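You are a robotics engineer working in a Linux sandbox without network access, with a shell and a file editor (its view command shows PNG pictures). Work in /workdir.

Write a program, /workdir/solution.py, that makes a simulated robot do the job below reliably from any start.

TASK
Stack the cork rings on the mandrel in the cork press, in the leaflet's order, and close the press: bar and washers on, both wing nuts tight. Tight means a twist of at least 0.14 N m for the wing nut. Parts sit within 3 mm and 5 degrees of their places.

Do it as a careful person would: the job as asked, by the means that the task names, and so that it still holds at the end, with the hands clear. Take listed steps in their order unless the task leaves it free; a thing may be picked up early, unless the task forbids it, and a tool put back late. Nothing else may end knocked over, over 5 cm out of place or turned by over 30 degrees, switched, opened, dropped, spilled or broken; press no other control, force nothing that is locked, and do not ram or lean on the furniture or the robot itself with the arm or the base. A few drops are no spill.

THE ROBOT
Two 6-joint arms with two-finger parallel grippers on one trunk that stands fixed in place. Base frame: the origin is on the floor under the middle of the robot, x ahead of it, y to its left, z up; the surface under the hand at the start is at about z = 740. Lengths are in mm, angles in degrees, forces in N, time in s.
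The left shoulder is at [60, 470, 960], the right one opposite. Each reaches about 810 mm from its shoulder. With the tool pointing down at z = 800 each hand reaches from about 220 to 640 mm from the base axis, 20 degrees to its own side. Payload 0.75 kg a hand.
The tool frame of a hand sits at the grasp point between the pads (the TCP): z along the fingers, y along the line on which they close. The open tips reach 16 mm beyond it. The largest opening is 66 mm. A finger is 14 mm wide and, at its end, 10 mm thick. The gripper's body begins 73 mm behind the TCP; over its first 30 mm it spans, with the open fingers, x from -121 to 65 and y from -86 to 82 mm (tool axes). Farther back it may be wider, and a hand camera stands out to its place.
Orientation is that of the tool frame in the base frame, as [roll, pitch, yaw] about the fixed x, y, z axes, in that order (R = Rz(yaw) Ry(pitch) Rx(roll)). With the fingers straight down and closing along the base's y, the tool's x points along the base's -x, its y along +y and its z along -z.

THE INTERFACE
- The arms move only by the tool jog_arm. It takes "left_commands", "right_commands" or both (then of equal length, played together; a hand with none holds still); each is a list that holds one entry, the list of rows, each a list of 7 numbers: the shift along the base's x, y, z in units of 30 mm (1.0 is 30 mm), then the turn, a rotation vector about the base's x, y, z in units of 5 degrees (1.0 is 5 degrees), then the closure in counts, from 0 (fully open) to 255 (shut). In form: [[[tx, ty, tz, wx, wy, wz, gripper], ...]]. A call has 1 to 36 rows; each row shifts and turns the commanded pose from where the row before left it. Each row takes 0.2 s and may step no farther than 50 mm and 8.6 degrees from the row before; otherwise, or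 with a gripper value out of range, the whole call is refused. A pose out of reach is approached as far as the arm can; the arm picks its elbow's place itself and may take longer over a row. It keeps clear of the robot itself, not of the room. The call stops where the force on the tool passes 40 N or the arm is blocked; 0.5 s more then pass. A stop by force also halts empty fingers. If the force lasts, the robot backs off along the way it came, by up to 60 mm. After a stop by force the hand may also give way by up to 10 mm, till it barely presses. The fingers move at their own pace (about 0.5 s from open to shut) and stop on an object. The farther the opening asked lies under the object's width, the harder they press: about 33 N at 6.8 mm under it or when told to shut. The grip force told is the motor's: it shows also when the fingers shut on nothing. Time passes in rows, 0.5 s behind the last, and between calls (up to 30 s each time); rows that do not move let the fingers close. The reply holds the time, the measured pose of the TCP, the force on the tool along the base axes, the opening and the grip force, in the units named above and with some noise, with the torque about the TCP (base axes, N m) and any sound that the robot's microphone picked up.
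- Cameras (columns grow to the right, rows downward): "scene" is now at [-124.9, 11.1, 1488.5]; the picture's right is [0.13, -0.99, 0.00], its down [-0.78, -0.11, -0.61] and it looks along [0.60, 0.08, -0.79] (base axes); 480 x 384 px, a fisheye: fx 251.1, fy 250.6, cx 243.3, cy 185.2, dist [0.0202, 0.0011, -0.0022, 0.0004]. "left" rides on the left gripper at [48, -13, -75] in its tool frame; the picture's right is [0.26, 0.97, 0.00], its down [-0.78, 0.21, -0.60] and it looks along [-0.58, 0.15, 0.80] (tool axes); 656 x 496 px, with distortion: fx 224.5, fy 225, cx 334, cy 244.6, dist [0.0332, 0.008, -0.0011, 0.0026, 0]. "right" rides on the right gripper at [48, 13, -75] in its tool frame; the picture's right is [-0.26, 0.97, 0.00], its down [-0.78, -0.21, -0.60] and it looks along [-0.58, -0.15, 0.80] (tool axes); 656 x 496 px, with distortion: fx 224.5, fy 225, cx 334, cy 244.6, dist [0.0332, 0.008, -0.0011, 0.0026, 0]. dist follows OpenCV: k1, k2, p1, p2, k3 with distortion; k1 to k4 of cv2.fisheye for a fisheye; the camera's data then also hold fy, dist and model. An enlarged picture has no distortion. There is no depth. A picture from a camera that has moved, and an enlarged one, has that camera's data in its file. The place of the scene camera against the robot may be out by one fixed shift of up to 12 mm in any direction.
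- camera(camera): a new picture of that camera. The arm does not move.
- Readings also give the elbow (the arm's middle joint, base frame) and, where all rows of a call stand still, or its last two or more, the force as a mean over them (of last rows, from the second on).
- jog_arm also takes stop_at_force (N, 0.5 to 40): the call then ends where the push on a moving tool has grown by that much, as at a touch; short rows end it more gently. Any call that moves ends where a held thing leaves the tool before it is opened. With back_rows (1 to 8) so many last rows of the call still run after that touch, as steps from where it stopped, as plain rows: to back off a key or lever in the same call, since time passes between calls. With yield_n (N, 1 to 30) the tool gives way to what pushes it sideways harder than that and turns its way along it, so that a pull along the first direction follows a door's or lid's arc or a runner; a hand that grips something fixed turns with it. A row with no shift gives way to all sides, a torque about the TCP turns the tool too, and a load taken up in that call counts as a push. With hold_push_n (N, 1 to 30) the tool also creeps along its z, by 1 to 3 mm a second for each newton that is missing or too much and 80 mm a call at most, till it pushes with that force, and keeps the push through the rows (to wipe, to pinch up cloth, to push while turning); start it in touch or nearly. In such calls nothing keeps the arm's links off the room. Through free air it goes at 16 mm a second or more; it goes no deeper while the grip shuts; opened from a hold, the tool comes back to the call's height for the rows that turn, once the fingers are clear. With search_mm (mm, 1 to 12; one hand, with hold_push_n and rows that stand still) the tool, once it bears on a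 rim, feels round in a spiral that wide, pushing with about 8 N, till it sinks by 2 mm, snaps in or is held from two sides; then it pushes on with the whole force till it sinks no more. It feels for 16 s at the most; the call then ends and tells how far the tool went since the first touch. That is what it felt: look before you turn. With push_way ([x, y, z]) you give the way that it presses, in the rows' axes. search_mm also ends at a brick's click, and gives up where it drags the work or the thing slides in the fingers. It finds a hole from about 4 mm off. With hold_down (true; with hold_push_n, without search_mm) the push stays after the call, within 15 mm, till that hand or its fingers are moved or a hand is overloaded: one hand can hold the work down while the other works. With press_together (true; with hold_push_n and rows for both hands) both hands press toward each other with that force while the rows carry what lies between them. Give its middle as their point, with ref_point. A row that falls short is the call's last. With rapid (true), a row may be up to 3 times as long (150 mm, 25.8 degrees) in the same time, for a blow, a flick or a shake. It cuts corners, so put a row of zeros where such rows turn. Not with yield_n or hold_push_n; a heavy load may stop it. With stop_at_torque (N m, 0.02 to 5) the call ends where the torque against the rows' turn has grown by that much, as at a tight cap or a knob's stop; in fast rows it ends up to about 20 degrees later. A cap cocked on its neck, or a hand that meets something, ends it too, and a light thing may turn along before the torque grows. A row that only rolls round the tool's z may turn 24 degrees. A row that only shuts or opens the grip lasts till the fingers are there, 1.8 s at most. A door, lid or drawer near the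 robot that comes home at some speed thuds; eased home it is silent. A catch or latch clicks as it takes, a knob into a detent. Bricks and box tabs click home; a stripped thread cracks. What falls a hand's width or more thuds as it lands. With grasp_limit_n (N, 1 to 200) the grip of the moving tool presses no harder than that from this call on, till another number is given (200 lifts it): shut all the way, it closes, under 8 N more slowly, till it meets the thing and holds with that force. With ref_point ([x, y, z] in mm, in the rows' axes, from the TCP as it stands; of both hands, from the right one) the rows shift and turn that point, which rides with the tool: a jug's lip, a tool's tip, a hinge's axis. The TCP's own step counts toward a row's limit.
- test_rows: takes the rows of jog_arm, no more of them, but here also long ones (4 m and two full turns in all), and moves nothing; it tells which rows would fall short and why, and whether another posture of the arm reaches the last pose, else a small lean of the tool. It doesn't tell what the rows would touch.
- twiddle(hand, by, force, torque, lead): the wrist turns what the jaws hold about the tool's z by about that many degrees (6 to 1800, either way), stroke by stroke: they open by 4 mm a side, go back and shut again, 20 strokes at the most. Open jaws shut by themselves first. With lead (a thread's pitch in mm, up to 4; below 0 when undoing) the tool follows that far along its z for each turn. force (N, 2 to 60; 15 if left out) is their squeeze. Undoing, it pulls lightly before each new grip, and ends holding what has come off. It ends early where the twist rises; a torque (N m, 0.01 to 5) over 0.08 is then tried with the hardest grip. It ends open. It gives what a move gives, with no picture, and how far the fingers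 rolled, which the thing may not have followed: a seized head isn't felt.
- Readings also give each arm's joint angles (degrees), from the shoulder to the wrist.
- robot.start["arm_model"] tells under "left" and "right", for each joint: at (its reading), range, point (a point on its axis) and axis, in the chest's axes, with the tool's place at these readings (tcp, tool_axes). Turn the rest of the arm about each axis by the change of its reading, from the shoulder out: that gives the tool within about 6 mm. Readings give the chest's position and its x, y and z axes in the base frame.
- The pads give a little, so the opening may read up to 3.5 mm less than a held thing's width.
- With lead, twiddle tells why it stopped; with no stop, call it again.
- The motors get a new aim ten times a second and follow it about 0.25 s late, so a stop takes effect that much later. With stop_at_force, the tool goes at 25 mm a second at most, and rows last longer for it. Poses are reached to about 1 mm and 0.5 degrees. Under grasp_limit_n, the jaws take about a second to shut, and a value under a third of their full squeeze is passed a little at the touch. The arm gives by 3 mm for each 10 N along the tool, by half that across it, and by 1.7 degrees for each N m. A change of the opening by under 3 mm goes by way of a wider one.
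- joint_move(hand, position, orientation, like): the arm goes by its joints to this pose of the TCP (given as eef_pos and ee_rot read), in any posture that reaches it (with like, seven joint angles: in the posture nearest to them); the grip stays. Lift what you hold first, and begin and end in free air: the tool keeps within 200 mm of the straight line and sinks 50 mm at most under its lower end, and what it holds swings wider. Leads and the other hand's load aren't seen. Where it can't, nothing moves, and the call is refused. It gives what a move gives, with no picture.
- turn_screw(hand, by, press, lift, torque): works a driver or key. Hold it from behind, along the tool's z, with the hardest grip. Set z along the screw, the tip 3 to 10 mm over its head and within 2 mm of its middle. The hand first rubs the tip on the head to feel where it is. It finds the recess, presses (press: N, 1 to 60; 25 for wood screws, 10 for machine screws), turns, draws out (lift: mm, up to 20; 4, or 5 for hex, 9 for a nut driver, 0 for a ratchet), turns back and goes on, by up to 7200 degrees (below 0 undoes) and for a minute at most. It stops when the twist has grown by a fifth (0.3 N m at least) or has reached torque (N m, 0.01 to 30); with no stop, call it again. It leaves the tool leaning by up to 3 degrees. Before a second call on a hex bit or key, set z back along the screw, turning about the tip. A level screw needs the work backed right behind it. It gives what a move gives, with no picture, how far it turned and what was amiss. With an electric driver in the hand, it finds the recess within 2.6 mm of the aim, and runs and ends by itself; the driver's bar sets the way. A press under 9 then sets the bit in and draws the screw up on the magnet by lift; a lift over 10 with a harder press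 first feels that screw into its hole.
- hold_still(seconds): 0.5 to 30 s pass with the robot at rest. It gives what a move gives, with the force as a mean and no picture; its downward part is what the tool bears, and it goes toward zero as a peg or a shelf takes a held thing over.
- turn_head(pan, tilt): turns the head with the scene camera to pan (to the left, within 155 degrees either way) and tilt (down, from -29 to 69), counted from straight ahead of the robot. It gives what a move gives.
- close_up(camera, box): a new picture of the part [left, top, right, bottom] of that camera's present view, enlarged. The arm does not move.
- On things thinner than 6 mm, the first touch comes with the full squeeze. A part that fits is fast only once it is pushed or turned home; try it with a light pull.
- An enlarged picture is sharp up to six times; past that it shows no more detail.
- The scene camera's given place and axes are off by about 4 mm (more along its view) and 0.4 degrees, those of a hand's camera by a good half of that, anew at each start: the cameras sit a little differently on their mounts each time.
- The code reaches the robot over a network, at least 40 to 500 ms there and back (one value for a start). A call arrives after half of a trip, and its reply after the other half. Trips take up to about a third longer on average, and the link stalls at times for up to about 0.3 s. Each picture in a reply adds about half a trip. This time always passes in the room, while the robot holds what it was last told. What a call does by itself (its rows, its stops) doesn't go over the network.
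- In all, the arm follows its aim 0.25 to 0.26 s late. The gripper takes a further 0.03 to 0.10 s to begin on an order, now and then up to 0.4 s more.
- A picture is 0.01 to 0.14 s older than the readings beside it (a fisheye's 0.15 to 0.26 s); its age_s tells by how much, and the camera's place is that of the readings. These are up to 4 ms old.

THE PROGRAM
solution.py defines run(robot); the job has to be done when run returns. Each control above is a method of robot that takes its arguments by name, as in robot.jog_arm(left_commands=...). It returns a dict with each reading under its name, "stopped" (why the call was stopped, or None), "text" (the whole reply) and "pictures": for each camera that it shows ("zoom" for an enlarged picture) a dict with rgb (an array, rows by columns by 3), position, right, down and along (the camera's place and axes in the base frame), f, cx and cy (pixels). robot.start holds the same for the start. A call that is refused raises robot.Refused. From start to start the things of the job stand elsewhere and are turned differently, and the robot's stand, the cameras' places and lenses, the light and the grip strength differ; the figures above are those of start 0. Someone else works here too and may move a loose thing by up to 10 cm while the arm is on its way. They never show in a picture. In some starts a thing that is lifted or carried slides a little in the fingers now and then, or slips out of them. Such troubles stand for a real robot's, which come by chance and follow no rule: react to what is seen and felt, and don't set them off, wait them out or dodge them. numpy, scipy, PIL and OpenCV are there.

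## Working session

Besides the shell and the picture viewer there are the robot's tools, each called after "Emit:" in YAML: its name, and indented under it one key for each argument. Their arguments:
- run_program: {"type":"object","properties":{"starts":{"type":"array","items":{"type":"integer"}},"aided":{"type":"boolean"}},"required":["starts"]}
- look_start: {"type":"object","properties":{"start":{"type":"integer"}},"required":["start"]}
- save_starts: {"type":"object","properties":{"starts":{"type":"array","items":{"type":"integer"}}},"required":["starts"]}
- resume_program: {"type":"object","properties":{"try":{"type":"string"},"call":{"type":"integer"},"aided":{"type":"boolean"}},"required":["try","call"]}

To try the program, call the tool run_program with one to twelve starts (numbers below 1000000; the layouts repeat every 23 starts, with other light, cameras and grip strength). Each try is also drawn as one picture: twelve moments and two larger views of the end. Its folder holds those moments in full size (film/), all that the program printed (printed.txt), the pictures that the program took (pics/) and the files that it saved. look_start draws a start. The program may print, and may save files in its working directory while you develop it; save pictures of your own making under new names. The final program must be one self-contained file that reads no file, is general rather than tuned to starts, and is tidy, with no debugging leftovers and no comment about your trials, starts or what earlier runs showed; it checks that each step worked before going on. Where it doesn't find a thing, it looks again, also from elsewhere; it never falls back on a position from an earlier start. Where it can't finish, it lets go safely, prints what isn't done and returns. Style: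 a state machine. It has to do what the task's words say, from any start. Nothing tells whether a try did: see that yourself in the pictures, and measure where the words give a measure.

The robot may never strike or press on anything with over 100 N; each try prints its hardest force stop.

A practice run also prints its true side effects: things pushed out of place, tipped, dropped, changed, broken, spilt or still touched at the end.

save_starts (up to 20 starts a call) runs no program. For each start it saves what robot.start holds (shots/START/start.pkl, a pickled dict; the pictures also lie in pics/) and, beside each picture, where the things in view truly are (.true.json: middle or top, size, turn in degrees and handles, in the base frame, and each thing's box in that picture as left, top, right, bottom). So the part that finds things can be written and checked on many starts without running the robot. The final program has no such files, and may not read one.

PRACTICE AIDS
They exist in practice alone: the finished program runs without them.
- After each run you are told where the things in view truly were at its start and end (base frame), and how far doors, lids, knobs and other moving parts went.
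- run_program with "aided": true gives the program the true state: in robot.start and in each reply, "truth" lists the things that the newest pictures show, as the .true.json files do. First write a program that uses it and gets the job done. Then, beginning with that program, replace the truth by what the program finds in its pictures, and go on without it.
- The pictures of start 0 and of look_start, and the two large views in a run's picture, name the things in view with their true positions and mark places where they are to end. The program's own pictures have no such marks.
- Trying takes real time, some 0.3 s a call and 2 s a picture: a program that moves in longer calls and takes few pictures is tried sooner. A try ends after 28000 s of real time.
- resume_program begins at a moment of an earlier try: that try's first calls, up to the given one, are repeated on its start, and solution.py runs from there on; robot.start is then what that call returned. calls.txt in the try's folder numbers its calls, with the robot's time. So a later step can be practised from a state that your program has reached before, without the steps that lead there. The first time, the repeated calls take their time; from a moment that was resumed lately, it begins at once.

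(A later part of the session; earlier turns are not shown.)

```bash
cd /workdir; cat src/a_geometry.py src/b_shapes.py src/c_view.py
```

```text
from dataclasses import dataclass, field
from functools import cached_property, lru_cache

import cv2
import numpy as np
from scipy.spatial import ConvexHull, KDTree
from scipy.spatial.transform import Rotation

# ---------------------------------------------------------------------------------------------
# Geometry. Lengths are in mm, angles in degrees; a pose is a 4 x 4 matrix.
# ---------------------------------------------------------------------------------------------

UP = np.array([0.0, 0.0, 1.0])


def unit(v):
    return v / (np.linalg.norm(v, axis=-1, keepdims=True) + 1e-12)


def rot(vector):
    """The rotation matrix of a rotation vector."""
    return cv2.Rodrigues(np.radians(np.asarray(vector, float)))[0]


def rotvec(matrix):
    return Rotation.from_matrix(matrix).as_rotvec(degrees=True)


def rot_y(angle):
    return rot([0, angle, 0])


def rot_z(angle):
    return rot([0, 0, angle])


def swing(a, b):
    """The smallest rotation that turns direction a into direction b."""
    return rot(unit(np.cross(a, b) + [1e-9, 0, 0]) * angle_between(a, b))


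def angle_between(a, b):
    return np.degrees(np.arctan2(np.linalg.norm(np.cross(a, b)), np.dot(a, b)))


def heading(v):
    return np.degrees(np.arctan2(v[1], v[0]))


def wrap(angle, period=360):
    return (angle + period / 2) % period - period / 2


def frame(origin=(0, 0, 0), axes=None):
    pose = np.eye(4)
    pose[:3, 3] = origin
    if axes is not None:
        pose[:3, :3] = axes
    return pose


def inverse(pose):
    return frame(-pose[:3, 3] @ pose[:3, :3], pose[:3, :3].T)


def apply(pose, points):
    return np.asarray(points, float) @ pose[:3, :3].T + pose[:3, 3]


def shifted(pose, shift):
    return frame(pose[:3, 3] + shift, pose[:3, :3])


def nudged(pose, x):
    """The pose shifted by x[:3] and turned about its own origin by x[3:6]."""
    return frame(pose[:3, 3] + x[:3], rot(x[3:6]) @ pose[:3, :3])


def difference(pose, base):
    """The nudge that takes base to pose."""
    return np.r_[pose[:3, 3] - base[:3, 3], rotvec(pose[:3, :3] @ base[:3, :3].T)]


def span(a, b):
    """The level distance between two points."""
    return float(np.hypot(a[0] - b[0], a[1] - b[1]))


def jacobian(function, x, steps):
    base = function(x)
    columns = [(function(x + step * e) - base) / step for e, step in zip(np.eye(len(x)), steps)]
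    return base, np.stack(columns, -1)


class Solid:
    """A convex body, held as its corners and its outward face planes."""

    def __init__(self, corners, planes=None):
        self.corners = np.asarray(corners, float)
        if planes is None:
            planes = np.unique(ConvexHull(self.corners).equations.round(6), axis=0)
        self.planes = planes
        self.low, self.high = self.corners.min(0), self.corners.max(0)
        self.middle = (self.low + self.high) / 2
        self.radius = np.linalg.norm(self.corners - self.middle, axis=1).max()

    def at(self, pose):
        normals = self.planes[:, :3] @ pose[:3, :3].T
        return Solid(apply(pose, self.corners), np.c_[normals, self.planes[:, 3] - normals @ pose[:3, 3]])

    def gap(self, other):
        """A lower bound of the distance to another solid; below zero where they overlap."""
        return max((b.corners @ a.planes[:, :3].T + a.planes[:, 3]).min(0).max()
                   for a, b in ((self, other), (other, self)))

    def hides(self, eye, points, skin=0.25):
        """Which points lie behind or inside this solid, seen from the eye."""
        height = self.planes[:, :3] @ eye + self.planes[:, 3] + skin
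        rate = (points - eye) @ self.planes[:, :3].T + 1e-12
        crossing = -height / rate
        enter = np.where(rate < 0, crossing, 0).max(1)
        leave = np.where(rate > 0, crossing, 1).min(1)
        return np.maximum(enter, 0) < np.minimum(leave, 1)


# ---------------------------------------------------------------------------------------------
# The shapes of the things: solids to keep clear of, and edges to find in pictures.
# ---------------------------------------------------------------------------------------------

def segment(a, b, step):
    """Edge samples (point, tangent) along a straight line."""
    a, b = np.asarray(a, float), np.asarray(b, float)
    count = max(1, round(np.linalg.norm(b - a) / step))
    share = (np.arange(count) + 0.5) / count
    return np.stack([a + share[:, None] * (b - a), np.tile(unit(b - a), (count, 1))], 1)


def circle(radius, centre, count):
    """Edge samples (point, tangent) round a level circle."""
    angles = 2 * np.pi * np.arange(count) / count
    c, s = np.cos(angles), np.sin(angles)
    return np.stack([radius * np.c_[c, s, 0 * c] + centre, np.c_[-s, c, 0 * c]], 1)


class Shape:
    """Boxes, upright cylinders and holes in a thing's own frame."""

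    def __init__(self, step):
        self.step, self.solids, self.rods = step, [], []
        self.lines = np.zeros((0, 2, 3))

    def draw(self, *samples):
        self.lines = np.concatenate([self.lines, *samples])
        return self

    def prism(self, lower, upper, drawn=True):
        self.solids.append(Solid(np.r_[lower, upper]))
        for i in range(len(lower) if drawn else 0):
            self.draw(*(segment(a, b, self.step) for a, b in
                        ((lower[i - 1], lower[i]), (upper[i - 1], upper[i]), (lower[i], upper[i]))))
        return self

    def box(self, xs, ys, zs, drawn=True):
        outline = [(xs[0], ys[0]), (xs[1], ys[0]), (xs[1], ys[1]), (xs[0], ys[1])]
        return self.prism(*(np.array([(x, y, z) for x, y in outline], float) for z in zs), drawn)

    def rim(self, radius, z, x=0, y=0):
        return self.draw(circle(radius, [x, y, z], max(24, round(6.3 * radius / min(self.step, 2)))))

    def cylinder(self, radius, zs, x=0, y=0, rims=(0, 1)):
        self.solids.append(Solid(np.concatenate([circle(radius, [x, y, z], 16)[:, 0] for z in zs])))
        self.rods.append((np.array([x, y, 0.0]), radius, zs))
        for k in rims:
            self.rim(radius, zs[k], x, y)
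        return self

    def edges(self, eye):
        """All edge samples, with the cylinders' flanks as an eye in the shape's frame sees them."""
        flanks = []
        for foot, radius, zs in self.rods:
            distance = span(eye, foot)
            if distance > 1.2 * radius and zs[1] - zs[0] > 2 * self.step:
                for side in (-1, 1):
                    turn = heading(eye - foot) + side * np.degrees(np.arccos(radius / distance))
                    point = foot + rot_z(turn)[:, 0] * radius
                    flanks.append(segment(point + zs[0] * UP, point + zs[1] * UP, self.step))
        return np.concatenate([self.lines, *flanks])


TABLE = 740.0
BLOCK_TOP, STUD_TOP, STUD_Y = 30.0, 185.7, 58.0   # in the press's frame, which lies on the table
STAND = np.array([66.8, -70.5, 8.0])              # the mandrel's foot in the parts board's frame
HEIGHT = {"burl": 12.7, "plain": 12.7, "red": 6.0, "green": 6.0,
          "washer": 2.0, "nut": 8.6, "bar": 14.0, "mandrel": 176.0}
RINGS = ("burl", "plain", "red", "green")
FIXTURES = ("press", "ring board", "parts board", "leaflet")


def disc_shape(radius, height, bore):
    shape = Shape(1.5).cylinder(radius, (-height / 2, height / 2))
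    return shape.rim(bore, height / 2).rim(bore, -height / 2)


def nut_shape():
    shape = Shape(1.2).cylinder(7, (-4.3, 4.3)).rim(4.7, 4.3).rim(4.7, -4.3)
    blade = [(6.6, -2.6), (14.8, 2.1), (19, 10.4), (17, 14.7), (12.3, 14.7), (6.6, 4.4)]
    for side in (-1, 1):
        shape.prism(*(np.array([(side * r, y, z) for r, z in blade]) for y in (-1.57, 1.57)))
    return shape


def bar_shape():
    shape = Shape(3).box((-15, 15), (-78, 78), (-6.8, 6.8))
    for y in (-STUD_Y, 0, STUD_Y):
        shape.rim(4.65, 6.8, 0, y).rim(4.65, -6.8, 0, y)
    return shape


def press_shape():
    shape = Shape(4).box((-38.5, 38.5), (-105, 105), (0, 4)).box((-30, 30), (-80, 80), (4, BLOCK_TOP))
    for side in (-1, 1):
        shape.cylinder(3.95, (BLOCK_TOP, STUD_TOP - 1.5), 0, side * STUD_Y, rims=(0,))
        shape.rim(3.1, STUD_TOP, 0, side * STUD_Y).rim(3.4, 4.6, 24, side * 93).rim(3.4, 4.6, -24, side * 93)
    return shape.rim(3.4, BLOCK_TOP)


def ring_board_shape():
    shape = Shape(4).box((-97.5, 97.5), (-120, 120), (0, 8))
    for x in (-66, 0, 66):
        for y in (-90, -30, 30, 90):
            shape.cylinder(8.6, (8, 13.3), x, y).box((x - 2, x + 2), (y - 2, y + 2), (13, 17), drawn=False)
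    return shape


def parts_board_shape():
    shape = Shape(4).box((-97.5, 97.5), (-105, 105), (0, 8)).cylinder(12.9, (8, 35), *STAND[:2])
    for y in (55, -15.2):
        shape.box((0.8, 46.8), (y - 3.9, y + 3.9), (8, 15.2))
    for y in (75, 30):
        shape.cylinder(6.6, (8, 15.1), -54.7, y).box((-57, -52.5), (y - 2, y + 2), (15, 19), drawn=False)
    return shape


def leaflet_shape():
    side = [(0, 0), (0, 8), (160, 255), (200, 255), (200, 0)]
    return Shape(10).prism(*(np.array([(x, y, z) for x, z in side], float) for y in (-215, 215)), drawn=False)


SHAPES = {"burl": disc_shape(15.5, 12.2, 3.5), "plain": disc_shape(15.5, 12.2, 3.5),
          "red": disc_shape(15.5, 5.4, 3.4), "green": disc_shape(15.5, 5.4, 3.4),
          "washer": disc_shape(11.5, 1.9, 4.35), "nut": nut_shape(), "bar": bar_shape(),
          "mandrel": Shape(2.5).cylinder(3, (-86.8, 86.8)).rim(1.8, 88),
          "stand": Shape(2).cylinder(3, (-61, 86.8), rims=(1,)).cylinder(12.9, (-88, -61)),
          "press": press_shape(), "ring board": ring_board_shape(),
          "parts board": parts_board_shape(), "leaflet": leaflet_shape()}


@dataclass(frozen=True, eq=False)
class Thing:
    kind: str
    pose: np.ndarray
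    score: float = 1.0

    @property
    def shape(self):
        return SHAPES[self.kind]

    @property
    def place(self):
        return self.pose[:3, 3]

    @property
    def tilt(self):
        return angle_between(self.pose[:3, 2], UP)

    @cached_property
    def solids(self):
        return [solid.at(self.pose) for solid in self.shape.solids]


def solids_of(things, but=None):
    return [solid for thing in things if thing is not but for solid in thing.solids]


# ---------------------------------------------------------------------------------------------
# Pictures, and fitting shapes to their edges.
# ---------------------------------------------------------------------------------------------

class View:
    """A picture with its camera's pose (x right, y down, z along) and lens."""

    def __init__(self, rgb, pose, focal, centre, distortion=None, fisheye=False):
        self.rgb, self.pose = rgb, pose
        self.focal, self.centre = np.asarray(focal, float), np.asarray(centre, float)
        self.distortion, self.fisheye = distortion, fisheye
        self.blinds = []

    @classmethod
    def of(cls, picture):
        u, _, v = np.linalg.svd(np.array([picture["right"], picture["down"], picture["along"]]).T)
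        return cls(np.ascontiguousarray(picture["rgb"], np.uint8), frame(picture["position"], u @ v),
                   (picture["f"], picture.get("fy", picture["f"])), (picture["cx"], picture["cy"]),
                   picture.get("dist"), picture.get("model") == "fisheye")

    @property
    def eye(self):
        return self.pose[:3, 3]

    def pixel(self, local):
        """The pixels of points given in the camera's frame."""
        xy = np.clip(local[..., :2] / np.maximum(local[..., 2:], 1e-3), -30, 30)
        if self.distortion is not None:
            k, r2 = self.distortion, (xy * xy).sum(-1, keepdims=True)
            if self.fisheye:
                r = np.sqrt(r2) + 1e-9
                t = np.arctan(r)
                xy = xy / r * t * np.polyval([k[3], k[2], k[1], k[0], 1], t * t)
            else:
                r2, a, b = np.minimum(r2, 4), xy[..., :1], xy[..., 1:]
                xy = xy * (1 + k[0] * r2 + k[1] * r2 ** 2) + (r2 < 4) * np.concatenate(
                    [2 * k[2] * a * b + k[3] * (r2 + 2 * a * a), k[2] * (r2 + 2 * b * b) + 2 * k[3] * a * b], -1)
        return xy * self.focal + self.centre

    def project(self, points):
        return self.pixel((np.asarray(points, float) - self.eye) @ self.pose[:3, :3])

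    def ray(self, pixels):
        pixels = np.asarray(pixels, float)
        local = np.concatenate([(pixels - self.centre) / self.focal, np.ones_like(pixels[..., :1])], -1)
        for _ in range(0 if self.distortion is None else 25):
            local[..., :2] += 0.7 * (pixels - self.pixel(local)) / self.focal
        return unit(local) @ self.pose[:3, :3].T

    def hit(self, pixels, z):
        """Where the rays of these pixels meet the level z."""
        ray = self.ray(pixels)
        return self.eye + ray * (z - self.eye[2]) / ray[..., 2:]

    def scale(self, point):
        """Pixels to a millimetre at that point."""
        return self.focal[0] / max((point - self.eye) @ self.pose[:3, 2], 10)

    def margin(self, pixels):
        rows, columns = self.rgb.shape[:2]
        return np.minimum(pixels, np.array([columns - 1, rows - 1]) - pixels).min(-1)

    @staticmethod
    def sample(image, pixels):
        grid = np.atleast_2d(pixels).astype(np.float32).reshape(-1, np.atleast_2d(pixels).shape[-2], 2)
        values = cv2.remap(image, grid, None, cv2.INTER_LINEAR, borderMode=cv2.BORDER_REPLICATE)
        return values.reshape(np.shape(pixels)[:-1] + image.shape[2:])

    @cached_property
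    def tone(self):
        tone = cv2.LUT(self.rgb, np.log(np.arange(256, dtype=np.float32) + 25))
        return cv2.GaussianBlur(tone, (0, 0), 0.7, dst=tone)

    @cached_property
    def grain(self):
        """The edges' strength and direction, as a vector at twice their normal's angle."""
        grain = np.zeros((*self.rgb.shape[:2], 2), np.float32)
        for top in range(0, len(grain), 128):
            start = max(top - 1, 0)
            gx, gy = (cv2.Sobel(self.tone[start:top + 129], cv2.CV_32F, k, 1 - k, scale=1 / 8)[top - start:][:128]
                      for k in (1, 0))
            xx, xy, yy = (np.einsum("ijk,ijk->ij", a, b) / 3 for a, b in ((gx, gx), (gx, gy), (gy, gy)))
            grain[top:top + 128] = np.dstack([xx - yy, 2 * xy]) / (xx + yy + 0.02 * np.sqrt(xx + yy) + 1e-9)[..., None]
        return grain

    def outline(self, shape, pose, solids=(), border=2):
        """The shape's edge samples in sight: own points, pixels and normals in the picture."""
        eye = apply(inverse(pose), self.eye)
        edges = shape.edges(eye)
        points = apply(pose, edges[:, 0])
        pixels = self.project(points)
        keep = np.flatnonzero(self.margin(pixels) > border)
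        for solid in shape.solids:
            keep = keep[~solid.hides(eye, edges[keep, 0])]
        if len(keep):
            middle = points[keep].mean(0)
            toward, reach = unit(middle - self.eye), np.linalg.norm(points[keep] - middle, axis=1).max()
            for solid in (*solids, *self.blinds):
                if np.linalg.norm(np.cross(solid.middle - self.eye, toward)) < solid.radius + reach:
                    keep = keep[~solid.hides(self.eye, points[keep])]
        tangents = unit(self.project(apply(pose, edges[keep, 0] + 0.1 * edges[keep, 1])) - pixels[keep])
        return edges[keep, 0], pixels[keep], tangents[:, ::-1] * [-1, 1]

    def nearest_edges(self, pixels, normals, width):
        """For each sample, the offset of the best edge along its normal, and that edge's worth."""
        offsets = np.arange(-np.ceil(width) - 1, np.ceil(width) + 1.01, 0.5)
        line = pixels[:, None] + offsets[None, :, None] * normals[:, None]
        along = (normals[:, ::-1] * [1, -1])[:, None]
        profile = sum(self.sample(self.tone, line + k * along) for k in (-1.5, 0, 1.5)) / 3
        slope = np.sqrt(((profile[:, 2:] - profile[:, :-2]) ** 2).mean(2))
        left, here, right = slope[:, :-2], slope[:, 1:-1], slope[:, 2:]
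        offsets = offsets[2:-2]
        merit = (here >= right) * (here > left) * here / (here + 0.03) * np.exp(-0.7 * (offsets / width) ** 2)
        best = np.arange(len(pixels)), merit.argmax(1)
        bend = np.minimum(left[best] - 2 * here[best] + right[best], -1e-9)
        shift = np.clip(0.25 * (left[best] - right[best]) / bend, -0.3, 0.3)
        return offsets[best[1]] + shift, (merit[best] > 0) * here[best] ** 2 / (here[best] ** 2 + 0.012 ** 2)

    def votes(self, pixels, normals, reach):
        """How well an outline matches the picture's edges at each shift of up to reach pixels."""
        size = 2 * reach + 1
        low = np.round(pixels.min(0)).astype(int) - reach
        high = np.round(pixels.max(0)).astype(int) + reach + 1
        patch = cv2.warpAffine(self.grain, np.float32([[1, 0, -low[0]], [0, 1, -low[1]]]),
                               tuple(map(int, high - low)), flags=cv2.INTER_NEAREST)
        even, odd = cv2.split(patch)
        total = np.zeros((size, size), np.float32)
        for (u, v), (a, b) in zip(np.round(pixels).astype(int) - low - reach, normals):
            window = np.s_[v:v + size, u:u + size]
            total += cv2.max(cv2.addWeighted(even[window], a * a - b * b, odd[window], 2 * a * b, 0), 0)
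        return total / len(pixels)


def slide(view, shape, pose, reach, solids=()):
    """Search across the line of sight, by up to reach mm, for the best match: (score, pose)."""
    centre = pose[:3, 3]
    reach = int(min(reach * view.scale(centre), 250)) + 1
    _, pixels, normals = view.outline(shape, pose, solids, border=-reach / 2)
    if len(pixels) < 12:
        return 0.0, pose
    stride = len(pixels) // 150 + 1
    votes = view.votes(pixels[::stride], normals[::stride], reach)
    _, score, _, peak = cv2.minMaxLoc(cv2.GaussianBlur(votes, (0, 0), 0.8))
    ray = view.ray(view.project(centre) + peak - reach)
    return score, frame(view.eye + ray * np.linalg.norm(centre - view.eye), pose[:3, :3])


def distinctness(pixels, normals, spacing):
    """For each edge sample, one over the number of samples that fall on the same bit of edge."""
    a, b = KDTree(pixels).query_pairs(max(0.4 * spacing, 1.5), output_type="ndarray").T
    same = np.abs(((pixels[a] - pixels[b]) * normals[a]).sum(1)) < 2
    return 1 / (1 + np.bincount(np.r_[a[same], b[same]], minlength=len(pixels)))


@dataclass
class Fit:
    x: np.ndarray            # the parameters found
    score: float             # the share of the edge samples that lie on an edge
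    count: int               # the number of samples in sight
    evidence: float          # grows with the length of distinct edges explained
    information: np.ndarray  # the inverse covariance that the picture alone gives


def snap(items, place, sigma, widths=(5, 3, 2, 1.5), solids=()):
    """Fit parameters x, of prior spread sigma, so that each (view, shape) at place(x) meets its edges."""
    sigma = np.maximum(np.asarray(sigma, float), 1e-4)
    x = np.zeros(len(sigma))
    for width in widths:
        seen = [view.outline(shape, pose, solids) for (view, shape), pose in zip(items, place(x))]
        live = [k for k, (points, _, _) in enumerate(seen) if len(points)]
        if sum(len(seen[k][0]) for k in live) < 10:
            return Fit(x, 0.0, 0, 0.0, np.zeros((len(x), len(x))))
        offset, worth = map(np.concatenate, zip(*(items[k][0].nearest_edges(*seen[k][1:], width) for k in live)))

        def travel(y):
            poses = place(y)
            return np.concatenate([((items[k][0].project(apply(poses[k], seen[k][0])) - seen[k][1])
                                    * seen[k][2]).sum(1) for k in live])

        slope = jacobian(travel, x, np.full(len(x), 0.01))[1]
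        start, miss = x, offset
        for strictness in (0.7, 0.5, 0.4, 0.3, 0.3):
            weight = worth / (1 + (miss / (width * strictness)) ** 2) ** 2 / 0.5 ** 2
            information = slope.T @ (slope * weight[:, None])
            x = x + np.linalg.solve(information + np.diag(sigma ** -2), slope.T @ (weight * miss) - x / sigma ** 2)
            miss = offset - slope @ (x - start)
    met = worth * np.exp(-(miss / 0.8) ** 2)
    share = np.concatenate([distinctness(*seen[k][1:], items[k][1].step * items[k][0].scale(place(x)[k][:3, 3]))
                            for k in live])
    return Fit(x, met @ share / share.sum(), len(miss), (met - 0.25) @ share, information)


def fit_pose(views, shape, pose, sigma, widths=(5, 3, 2, 1.5), solids=()):
    """Refine one thing's pose in these views: (fit, pose)."""
    fit = snap([(view, shape) for view in views], lambda x: [nudged(pose, x)] * len(views), sigma, widths, solids)
    return fit, nudged(pose, fit.x)
```

```bash
cd /workdir; cat src/d_survey.py
```

```text
# ---------------------------------------------------------------------------------------------
# Finding the things in a plan of the table, pieced together from the scene camera's close-ups.
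# ---------------------------------------------------------------------------------------------

PLAN_X, PLAN_Y, PLAN_PIXEL = (215, 890), (-735, 825), 0.625
COARSE = 3   # plan pixels to a pixel of the colour maps

# The logarithms of red, green and blue over those of the bare table.
TINT = {"burl": (-0.54, -0.89, -1.12), "red": (0.16, -0.86, -0.94), "plain": (0.28, 0.09, -0.27),
        "green": (-0.92, -0.24, -0.74), "board": (0.09, -0.29, -0.77)}


def make_plan(tiles):
    """One view straight down from the tiles' common eye."""
    eye = tiles[0].eye
    size = [round((high - low) / PLAN_PIXEL) for low, high in (PLAN_X, PLAN_Y)]
    plan = View(None, frame(eye, [[0, -1, 0], [-1, 0, 0], [0, 0, -1]]), [(eye[2] - TABLE) / PLAN_PIXEL] * 2,
                [(PLAN_Y[1] - eye[1]) / PLAN_PIXEL, (PLAN_X[1] - eye[0]) / PLAN_PIXEL])
    plan.rgb = np.zeros((*size, 3), np.uint8)

    def lens(view):
        return np.array([[view.focal[0], 0, view.centre[0]], [0, view.focal[1], view.centre[1]], [0, 0, 1]])

    for top in range(0, size[0], 200):
        strip = plan.rgb[top:top + 200]
        total = np.zeros((*strip.shape[:2], 4), np.float32)
        for tile in tiles:
            inside = np.pad(np.ones(np.subtract(tile.rgb.shape[:2], 4), np.uint8), 2)
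            weight = cv2.distanceTransform(inside, cv2.DIST_L1, 3)[..., None] ** 3
            mapping = lens(plan) @ plan.pose[:3, :3].T @ tile.pose[:3, :3] @ np.linalg.inv(lens(tile))
            mapping[1] -= top * mapping[2]
            total += cv2.warpPerspective(np.dstack([tile.rgb * weight, weight]), mapping, strip.shape[1::-1])
        strip[:] = total[..., :3] / (total[..., 3:] + 1e-6) + 0.5
    return plan


def blur(image, sigma):
    return cv2.GaussianBlur(image.astype(np.float32), (0, 0), sigma)


def peaks(response, count, radius, least):
    """The highest separate peaks of a map, as (column, row)."""
    response, found = response.copy(), []
    while len(found) < count and response.max() > least:
        found.append(cv2.minMaxLoc(response)[3])
        cv2.circle(response, found[-1], int(radius), -9, -1)
    return found


def attitudes(kind):
    """The ways in which a loose part may lie, in lots from the likeliest to the rarest."""
    def leaning(tilts, ways):
        return [rot(tilt * rot_z(way)[:, 0]) for tilt in tilts for way in ways]

    if kind == "nut":
        upright = [rot_z(yaw) for yaw in range(0, 180, 15)]
        return (upright, [rot_z(yaw) @ rot([112, 0, 0]) for yaw in range(0, 360, 15)],
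                [lean @ turn for lean in leaning([24], range(0, 360, 60)) for turn in upright[::2]])
    if kind == "washer":
        return [np.eye(3)], leaning([15, 28, 40], range(0, 360, 40))
    return [np.eye(3)], leaning([14, 28], range(0, 360, 45)), leaning([45], range(0, 360, 40)) + leaning([90], range(0, 180, 20))


def best_match(view, kind, guesses, reach, sigma, solids, keep=3):
    """The thing that fits the view best, from the most promising of the guessed poses: (evidence, thing)."""
    shape, found = SHAPES[kind], []
    widths = (8, 5, 3, 2, 1.5) if view.scale(guesses[0][:3, 3]) * shape.step > 4 else (4, 3, 2, 1.5)
    slid = sorted((slide(view, shape, pose, reach, solids) for pose in guesses), key=lambda s: -s[0])
    for _, pose in slid[:keep]:
        fit, pose = fit_pose([view], shape, pose, sigma, widths, solids)
        trust = 0.4 + 1.2 * fit.count / max(len(view.outline(shape, pose, border=-1e4)[0]), 1)
        if kind == "washer":
            trust = min(trust, 0.3 + 2 * abs(unit(pose[:3, 3] - view.eye) @ pose[:3, 2]))
        found.append((fit.evidence, Thing(kind, pose, fit.score * min(1, trust))))
    return max(found, key=lambda f: f[0])


def recognise(view, kind, centre, reach, solids, depth=3):
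    """Fit a small part near that centre, trying the rarer attitudes only if it fits badly."""
    evidence, best = -np.inf, None
    for rank, lot in enumerate(attitudes(kind)):
        lean = 8 if rank else 2
        match = best_match(view, kind, [frame(centre + 3 * bool(rank) * UP, axes) for axes in lot], reach,
                           [depth + 1, depth + 1, depth, lean, lean, 8], solids)
        if match[0] > evidence + 0.05 * abs(match[0]):
            evidence, best = match
        if best.score > (0.55 if kind == "nut" else 0.7):
            break
    return upright(best)


def upright(thing):
    """The same thing with its axis pointing up, if it is alike from both ends."""
    if thing.kind == "nut" or thing.pose[2, 2] >= 0:
        return thing
    return Thing(thing.kind, thing.pose @ frame(axes=rot_y(180)), thing.score)


def rested(thing, eye, solids):
    """The thing moved along the line of sight till it just lies on what is under it."""
    ray = unit(thing.place - eye)
    under = [s for s in solids if s.high[2] < TABLE + 25 and span(s.middle, thing.place) < s.radius + 90]
    for along in np.arange(12, -30, -0.5):
        moved = Thing(thing.kind, shifted(thing.pose, along * ray), thing.score)
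        if all(own.low[2] > TABLE and all(own.gap(s) > -0.8 for s in under) for own in moved.solids):
            return moved
    return thing


class Survey:
    """What a plan of the table shows."""

    def __init__(self, plan):
        self.plan = plan
        self.colour = np.log(self.shrunk(plan.rgb) + np.float32(4))
        self.busy = self.shrunk(np.einsum("ijk,ijk->ij", plan.grain, plan.grain))
        self.ground, self.table = self.bare_table()
        self.bright = (self.colour - self.ground)[..., 1] > 0.13

    @staticmethod
    def shrunk(image):
        return cv2.resize(image, None, fx=1 / COARSE, fy=1 / COARSE, interpolation=cv2.INTER_AREA)

    def point(self, cell, z):
        return self.plan.hit((np.asarray(cell) + 0.5) * COARSE - 0.5, z)

    def cells(self, points):
        return (self.plan.project(points) + 0.5) / COARSE - 0.5

    def bare_table(self):
        """The colour that the bare table would have at each cell, and the mask of the table top."""
        rows, columns = self.colour.shape[:2]
        v, u = np.float32(np.mgrid[-1:1:rows * 1j, -1:1:columns * 1j])
        terms = np.stack([u ** i * v ** j for i in range(5) for j in range(3) if i + j < 5], -1)
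        middle = self.colour[rows // 2:3 * rows // 4, columns // 5:4 * columns // 5].reshape(-1, 3)
        warmth = middle[:, 0] - middle[:, 2]
        self.ground = mean = np.median(middle[warmth < np.quantile(warmth, 0.4)], 0)
        plain = blur(self.busy, 6) < np.quantile(blur(self.busy, 6)[self.colour[..., 1] > mean[1] - 1], 0.6)
        for hue, brightness in ((0.06, 0.15), (0.05, 0.12), (0.05, 0.1), (0.04, 0.1), (0.04, 0.1)):
            bare = plain & (self.likeness((0, 0, 0), hue, brightness) > 0.3)
            known = terms[bare][::5]
            self.ground = mean + terms @ np.linalg.solve(known.T @ known + 5 * np.eye(terms.shape[-1], dtype="f"),
                                                         known.T @ (self.colour[bare][::5] - mean))
        bare = cv2.morphologyEx(np.uint8(self.likeness((0, 0, 0), 0.07, 0.25) > 0.3), cv2.MORPH_OPEN, np.ones((7, 7)))
        return self.ground, cv2.fillConvexPoly(np.zeros((rows, columns), np.uint8), self.largest_hull(bare), 1)

    @staticmethod
    def largest_hull(mask):
        contours = cv2.findContours(mask, cv2.RETR_EXTERNAL, cv2.CHAIN_APPROX_SIMPLE)[0]
        return cv2.convexHull(max(contours, key=cv2.contourArea))[:, 0] if contours else np.zeros((1, 2), np.int32)

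    def likeness(self, tint, hue=0.1, brightness=0.25):
        miss = self.colour - np.minimum(self.ground + np.float32(tint), np.log(np.float32(255)))
        level = miss.mean(2)
        return np.exp(-0.5 * (((miss - level[..., None]) ** 2).sum(2) / hue ** 2 + (level / brightness) ** 2))

    def covered(self, solids, grow=1):
        mask = np.zeros(self.table.shape, np.uint8)
        for solid in solids:
            cv2.fillConvexPoly(mask, cv2.convexHull(np.int32(np.round(self.cells(solid.corners)))), 1)
        return cv2.dilate(mask, np.ones((2 * grow + 1,) * 2)) > 0

    def patches(self, mask, size, z, count):
        """The poses of the rectangles of that size which the mask fills best."""
        mask = cv2.resize(mask.astype(np.float32), None, fx=0.5, fy=0.5, interpolation=cv2.INTER_AREA)
        cell = 2 * COARSE * PLAN_PIXEL
        half = int(np.hypot(*size) / 2 / cell) + 6
        grid = -cell * np.moveaxis(np.mgrid[-half:half + 1, -half:half + 1], 0, -1)
        best, turn = np.zeros_like(mask), np.zeros_like(mask)
        for yaw in range(-90, 90, 3):
            outside = (np.abs(grid @ rot_z(yaw)[:2, :2]) - np.divide(size, 2)).max(-1)
            core, rim = outside < 0, (outside > 3) & (outside < 15)
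            kernel = np.float32(core / core.sum() - 0.7 * rim / rim.sum())
            response = cv2.filter2D(mask, -1, kernel, borderType=cv2.BORDER_CONSTANT)
            turn[response > best], best = yaw, np.maximum(best, response)
        return [frame(self.point((2 * u + 0.5, 2 * v + 0.5), z), rot_z(turn[v, u]))
                for u, v in peaks(best, count, 12, 0.1)]

    def farther(self, pose, distance):
        return shifted(pose, distance * unit(pose[:3, 3] - self.plan.eye))

    def fixture(self, kind, mask, size, top, turns):
        guesses = [patch @ frame(-top * UP, rot_z(turn))
                   for patch in self.patches(mask, size, TABLE + top, 2) for turn in turns]
        thing = Thing(kind, np.eye(4), 0.0)
        for keep in (4, 3)[:len(guesses)]:
            thing = best_match(self.plan, kind, guesses, 15, [8, 8, 6, 0.5, 0.5, 3], (), keep)[1]
            guesses = [self.farther(thing.pose, distance) for distance in (-14, -7, 0, 7, 14)]
        return thing

    def leaflet(self):
        """The leaflet, from the foot of the one large bright sheet."""
        sheet = cv2.morphologyEx(self.bright & self.table, cv2.MORPH_CLOSE, np.ones((3, 3)))
        for contour in cv2.findContours(sheet, cv2.RETR_EXTERNAL, cv2.CHAIN_APPROX_SIMPLE)[0]:
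            cv2.drawContours(sheet, [contour], 0, 1, -1)
        sheet = cv2.morphologyEx(sheet, cv2.MORPH_OPEN, np.ones((25, 25)))
        corners = self.point(cv2.approxPolyDP(self.largest_hull(sheet), 4, True)[:, 0], TABLE)
        sides = [(a, b) for a, b in zip(corners, np.roll(corners, 1, 0)) if abs(a[1] - b[1]) > 200]
        if not sides:
            return []
        a, b = min(sides, key=lambda side: side[0][0] + side[1][0])
        return [Thing("leaflet", frame((a + b) / 2, rot_z(wrap(heading(b - a) - 90, 180))))]

    def fixtures(self):
        """The press, the boards and the leaflet. Their known sizes also set the camera's height and tilt."""
        leaflet = self.leaflet()
        free = self.table & ~self.covered(solids_of(leaflet), 3)
        board = (self.likeness(TINT["board"], 0.13, 0.25) > 0.25) & free
        things = [self.fixture("press", self.bright & free, (64, 160), BLOCK_TOP - 2, (0,)),
                  self.fixture("ring board", board, (198, 240), 8, (0, 90)),
                  self.fixture("parts board", board, (198, 210), 8, (0, 90, 180, 270))]
        things = [thing for thing in things if thing.score > 0.3]
        eye = self.plan.eye.copy()

        def camera(x):
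            return nudged(self.plan.pose, np.r_[0, 0, x[:3], 0])

        def level(thing, x):
            foot = eye + (thing.place - eye) * (TABLE - eye[2]) / (thing.place[2] - eye[2])
            return frame(foot + [*x[:2], 0], rot_z(heading(thing.pose[:3, 0]) + x[2]))

        def place(x):
            back = self.plan.pose @ inverse(camera(x))
            return [back @ level(thing, x[3 * k + 3:]) for k, thing in enumerate(things)]

        if things:
            x = snap([(self.plan, thing.shape) for thing in things], place,
                     [10, 0.5, 0.5] + [15, 15, 1] * len(things), (4, 3, 2, 1.5, 1.5)).x
            things = [Thing(thing.kind, level(thing, x[3 * k + 3:]), thing.score) for k, thing in enumerate(things)]
            self.plan.pose = camera(x)
        return things + self.leaflet()

    def floor(self, cell, known):
        """The height of the table, or of a board, at that cell."""
        for thing in known:
            if thing.kind.endswith("board"):
                if thing.solids[0].gap(Solid([self.point(cell, TABLE + 6)], np.array([[0, 0, 0, -9.0]]))) < 0:
                    return TABLE + 8
        return TABLE

    def in_front(self, known):
        """The solids that may hide a part or pass for one: all but the boards and their low pegs."""
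        return [s for thing in known for s in thing.solids if not thing.kind.endswith("board") or s.high[2] > TABLE + 25]

    def bar(self, known):
        tall = self.in_front(known)
        wood = self.bright & self.table & ~self.covered(tall, 2)
        finds = []
        for patch in self.patches(wood, (32, 156), TABLE + 16, 2):
            for lean, tilts in ((1, [(0, 0)]), (6, [(p, r) for p in (-7, 0, 7) for r in (-20, 0, 20, 90)])):
                guesses = [self.farther(patch @ frame([0, 0, -5], rot([*tilt, yaw])), distance)
                           for tilt in tilts for yaw in (-2, 0, 2) for distance in (-5, 5)]
                evidence, bar = best_match(self.plan, "bar", guesses, 12, [5, 5, 4, lean, lean, 4], tall, 2 + lean)
                finds.append((evidence * (1.05 if lean == 1 else 1), bar))
        if not finds:
            return []
        bar = max(finds, key=lambda f: f[0])[1]
        return [rested(upright(bar), self.plan.eye, solids_of(known))] if bar.score > 0.35 else []

    def rings(self, known, wanted):
        tall = self.in_front(known)
        free = self.table & ~self.covered(tall)
        likeness = {kind: self.likeness(TINT[kind], 0.13 if kind in ("red", "green") else 0.09, 0.3) for kind in RINGS}
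        likeness["plain"] *= likeness["plain"] > self.likeness(TINT["board"], 0.09, 0.3)
        found = []
        for kind in (kind for kind in RINGS if wanted.count(kind)):
            blob = blur(likeness[kind] * free, 4) - blur(likeness[kind] * free, 12)
            for cell in peaks(blob, wanted.count(kind) + 4, 9, max(0.03, 0.2 * blob.max())):
                centre = self.point(cell, self.floor(cell, known) + HEIGHT[kind] * 0.8) - 0.3 * HEIGHT[kind] * UP
                if len(self.choose(found, (), [kind] * wanted.count(kind), 0.6)) == wanted.count(kind):
                    break
                ring = recognise(self.plan, kind, centre, 10, tall)
                face = self.cells(apply(ring.pose, circle(10, HEIGHT[kind] / 2 * UP, 24)[:, 0]))
                share = np.quantile(View.sample(likeness[kind], face), 0.75)
                found.append(Thing(kind, ring.pose, ring.score * min(1, 0.4 + 2 * share)))
        return self.choose(found, known, wanted, 0.38)

    def fittings(self, known, wanted):
        """Washers and nuts: sought wherever there are edges that the known things don't explain."""
        tall = self.in_front(known)
        explained = np.uint8(self.covered(tall, 2) | (cv2.erode(self.table, np.ones((7, 7))) == 0))
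        for board in (thing for thing in known if thing.kind.endswith("board")):
            for cell in self.cells(apply(board.pose, self.plan.outline(board.shape, board.pose)[0])):
                cv2.circle(explained, tuple(map(int, np.round(cell))), 2, 1, -1)
        x, y = np.meshgrid(*[np.arange(-23, 24) * PLAN_PIXEL] * 2)
        rims = sum(np.exp(-((np.hypot(x, y) - radius) / 0.7) ** 2) for radius in (4.35, 11.5))
        rounds = sum(cv2.filter2D(self.plan.grain[..., k], -1, np.float32(wave(2 * np.arctan2(y, x)) * rims / rims.sum()))
                     for k, wave in enumerate((np.cos, np.sin)))
        rounds = self.shrunk(cv2.dilate(rounds, np.ones((3, 3)))) * self.table * ~self.covered(solids_of(t for t in known if t.kind in HEIGHT or t.kind == 'leaflet'))
        cells = peaks(rounds, 6, 9, 0.08) + peaks(blur(self.busy * (explained == 0), 4), 12, 9, 0.012)
        found = []
        for cell in cells:
            if any(thing.score > 0.6 and span(self.point(cell, thing.place[2]), thing.place) < 18 for thing in found):
                continue
            sure = [thing.kind for thing in self.choose(found, (), wanted, 0.7)]
            for kind in (kind for kind in ("washer", "nut") if sure.count(kind) < wanted.count(kind)):
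                centre = self.point(cell, self.floor(cell, known) + HEIGHT[kind] * 0.8) - 0.3 * HEIGHT[kind] * UP
                thing = recognise(self.plan, kind, centre, 12, tall)
                found.append(Thing(kind, thing.pose, thing.score * (1.25 if kind == "nut" else 1)))
                if found[-1].score > 0.7:
                    break
        return self.choose(found, known, wanted, 0.36)

    def choose(self, found, known, wanted, least):
        """The best of the finds that don't overlap, and of each kind no more than are wanted."""
        chosen = []
        for thing in sorted(found, key=lambda t: -t.score):
            room = sum(t.kind == thing.kind for t in chosen) < wanted.count(thing.kind)
            if room and thing.score > least and all(span(thing.place, t.place) > 18 for t in chosen):
                chosen.append(thing)
        return [rested(thing, self.plan.eye, solids_of(known)) for thing in chosen]

    def mandrel(self, known):
        for board in (thing for thing in known if thing.kind == "parts board"):
            pose = frame(apply(board.pose, STAND + HEIGHT["mandrel"] / 2 * UP))
            fit, pose = fit_pose([self.plan], SHAPES["mandrel"], pose, [0.7, 0.7, 0.3, 0.7, 0.7, 0], solids=board.solids)
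            if fit.score > 0.25:
                return [Thing("mandrel", pose, fit.score)]
        return []

    def parts(self, known, wanted):
        """The loose parts of the wanted kinds, one entry of wanted for each."""
        found = self.mandrel(known) if "mandrel" in wanted else []
        found += self.bar(known + found) if "bar" in wanted else []
        found += self.rings(known + found, wanted)
        return found + self.fittings(known + found, wanted)
```

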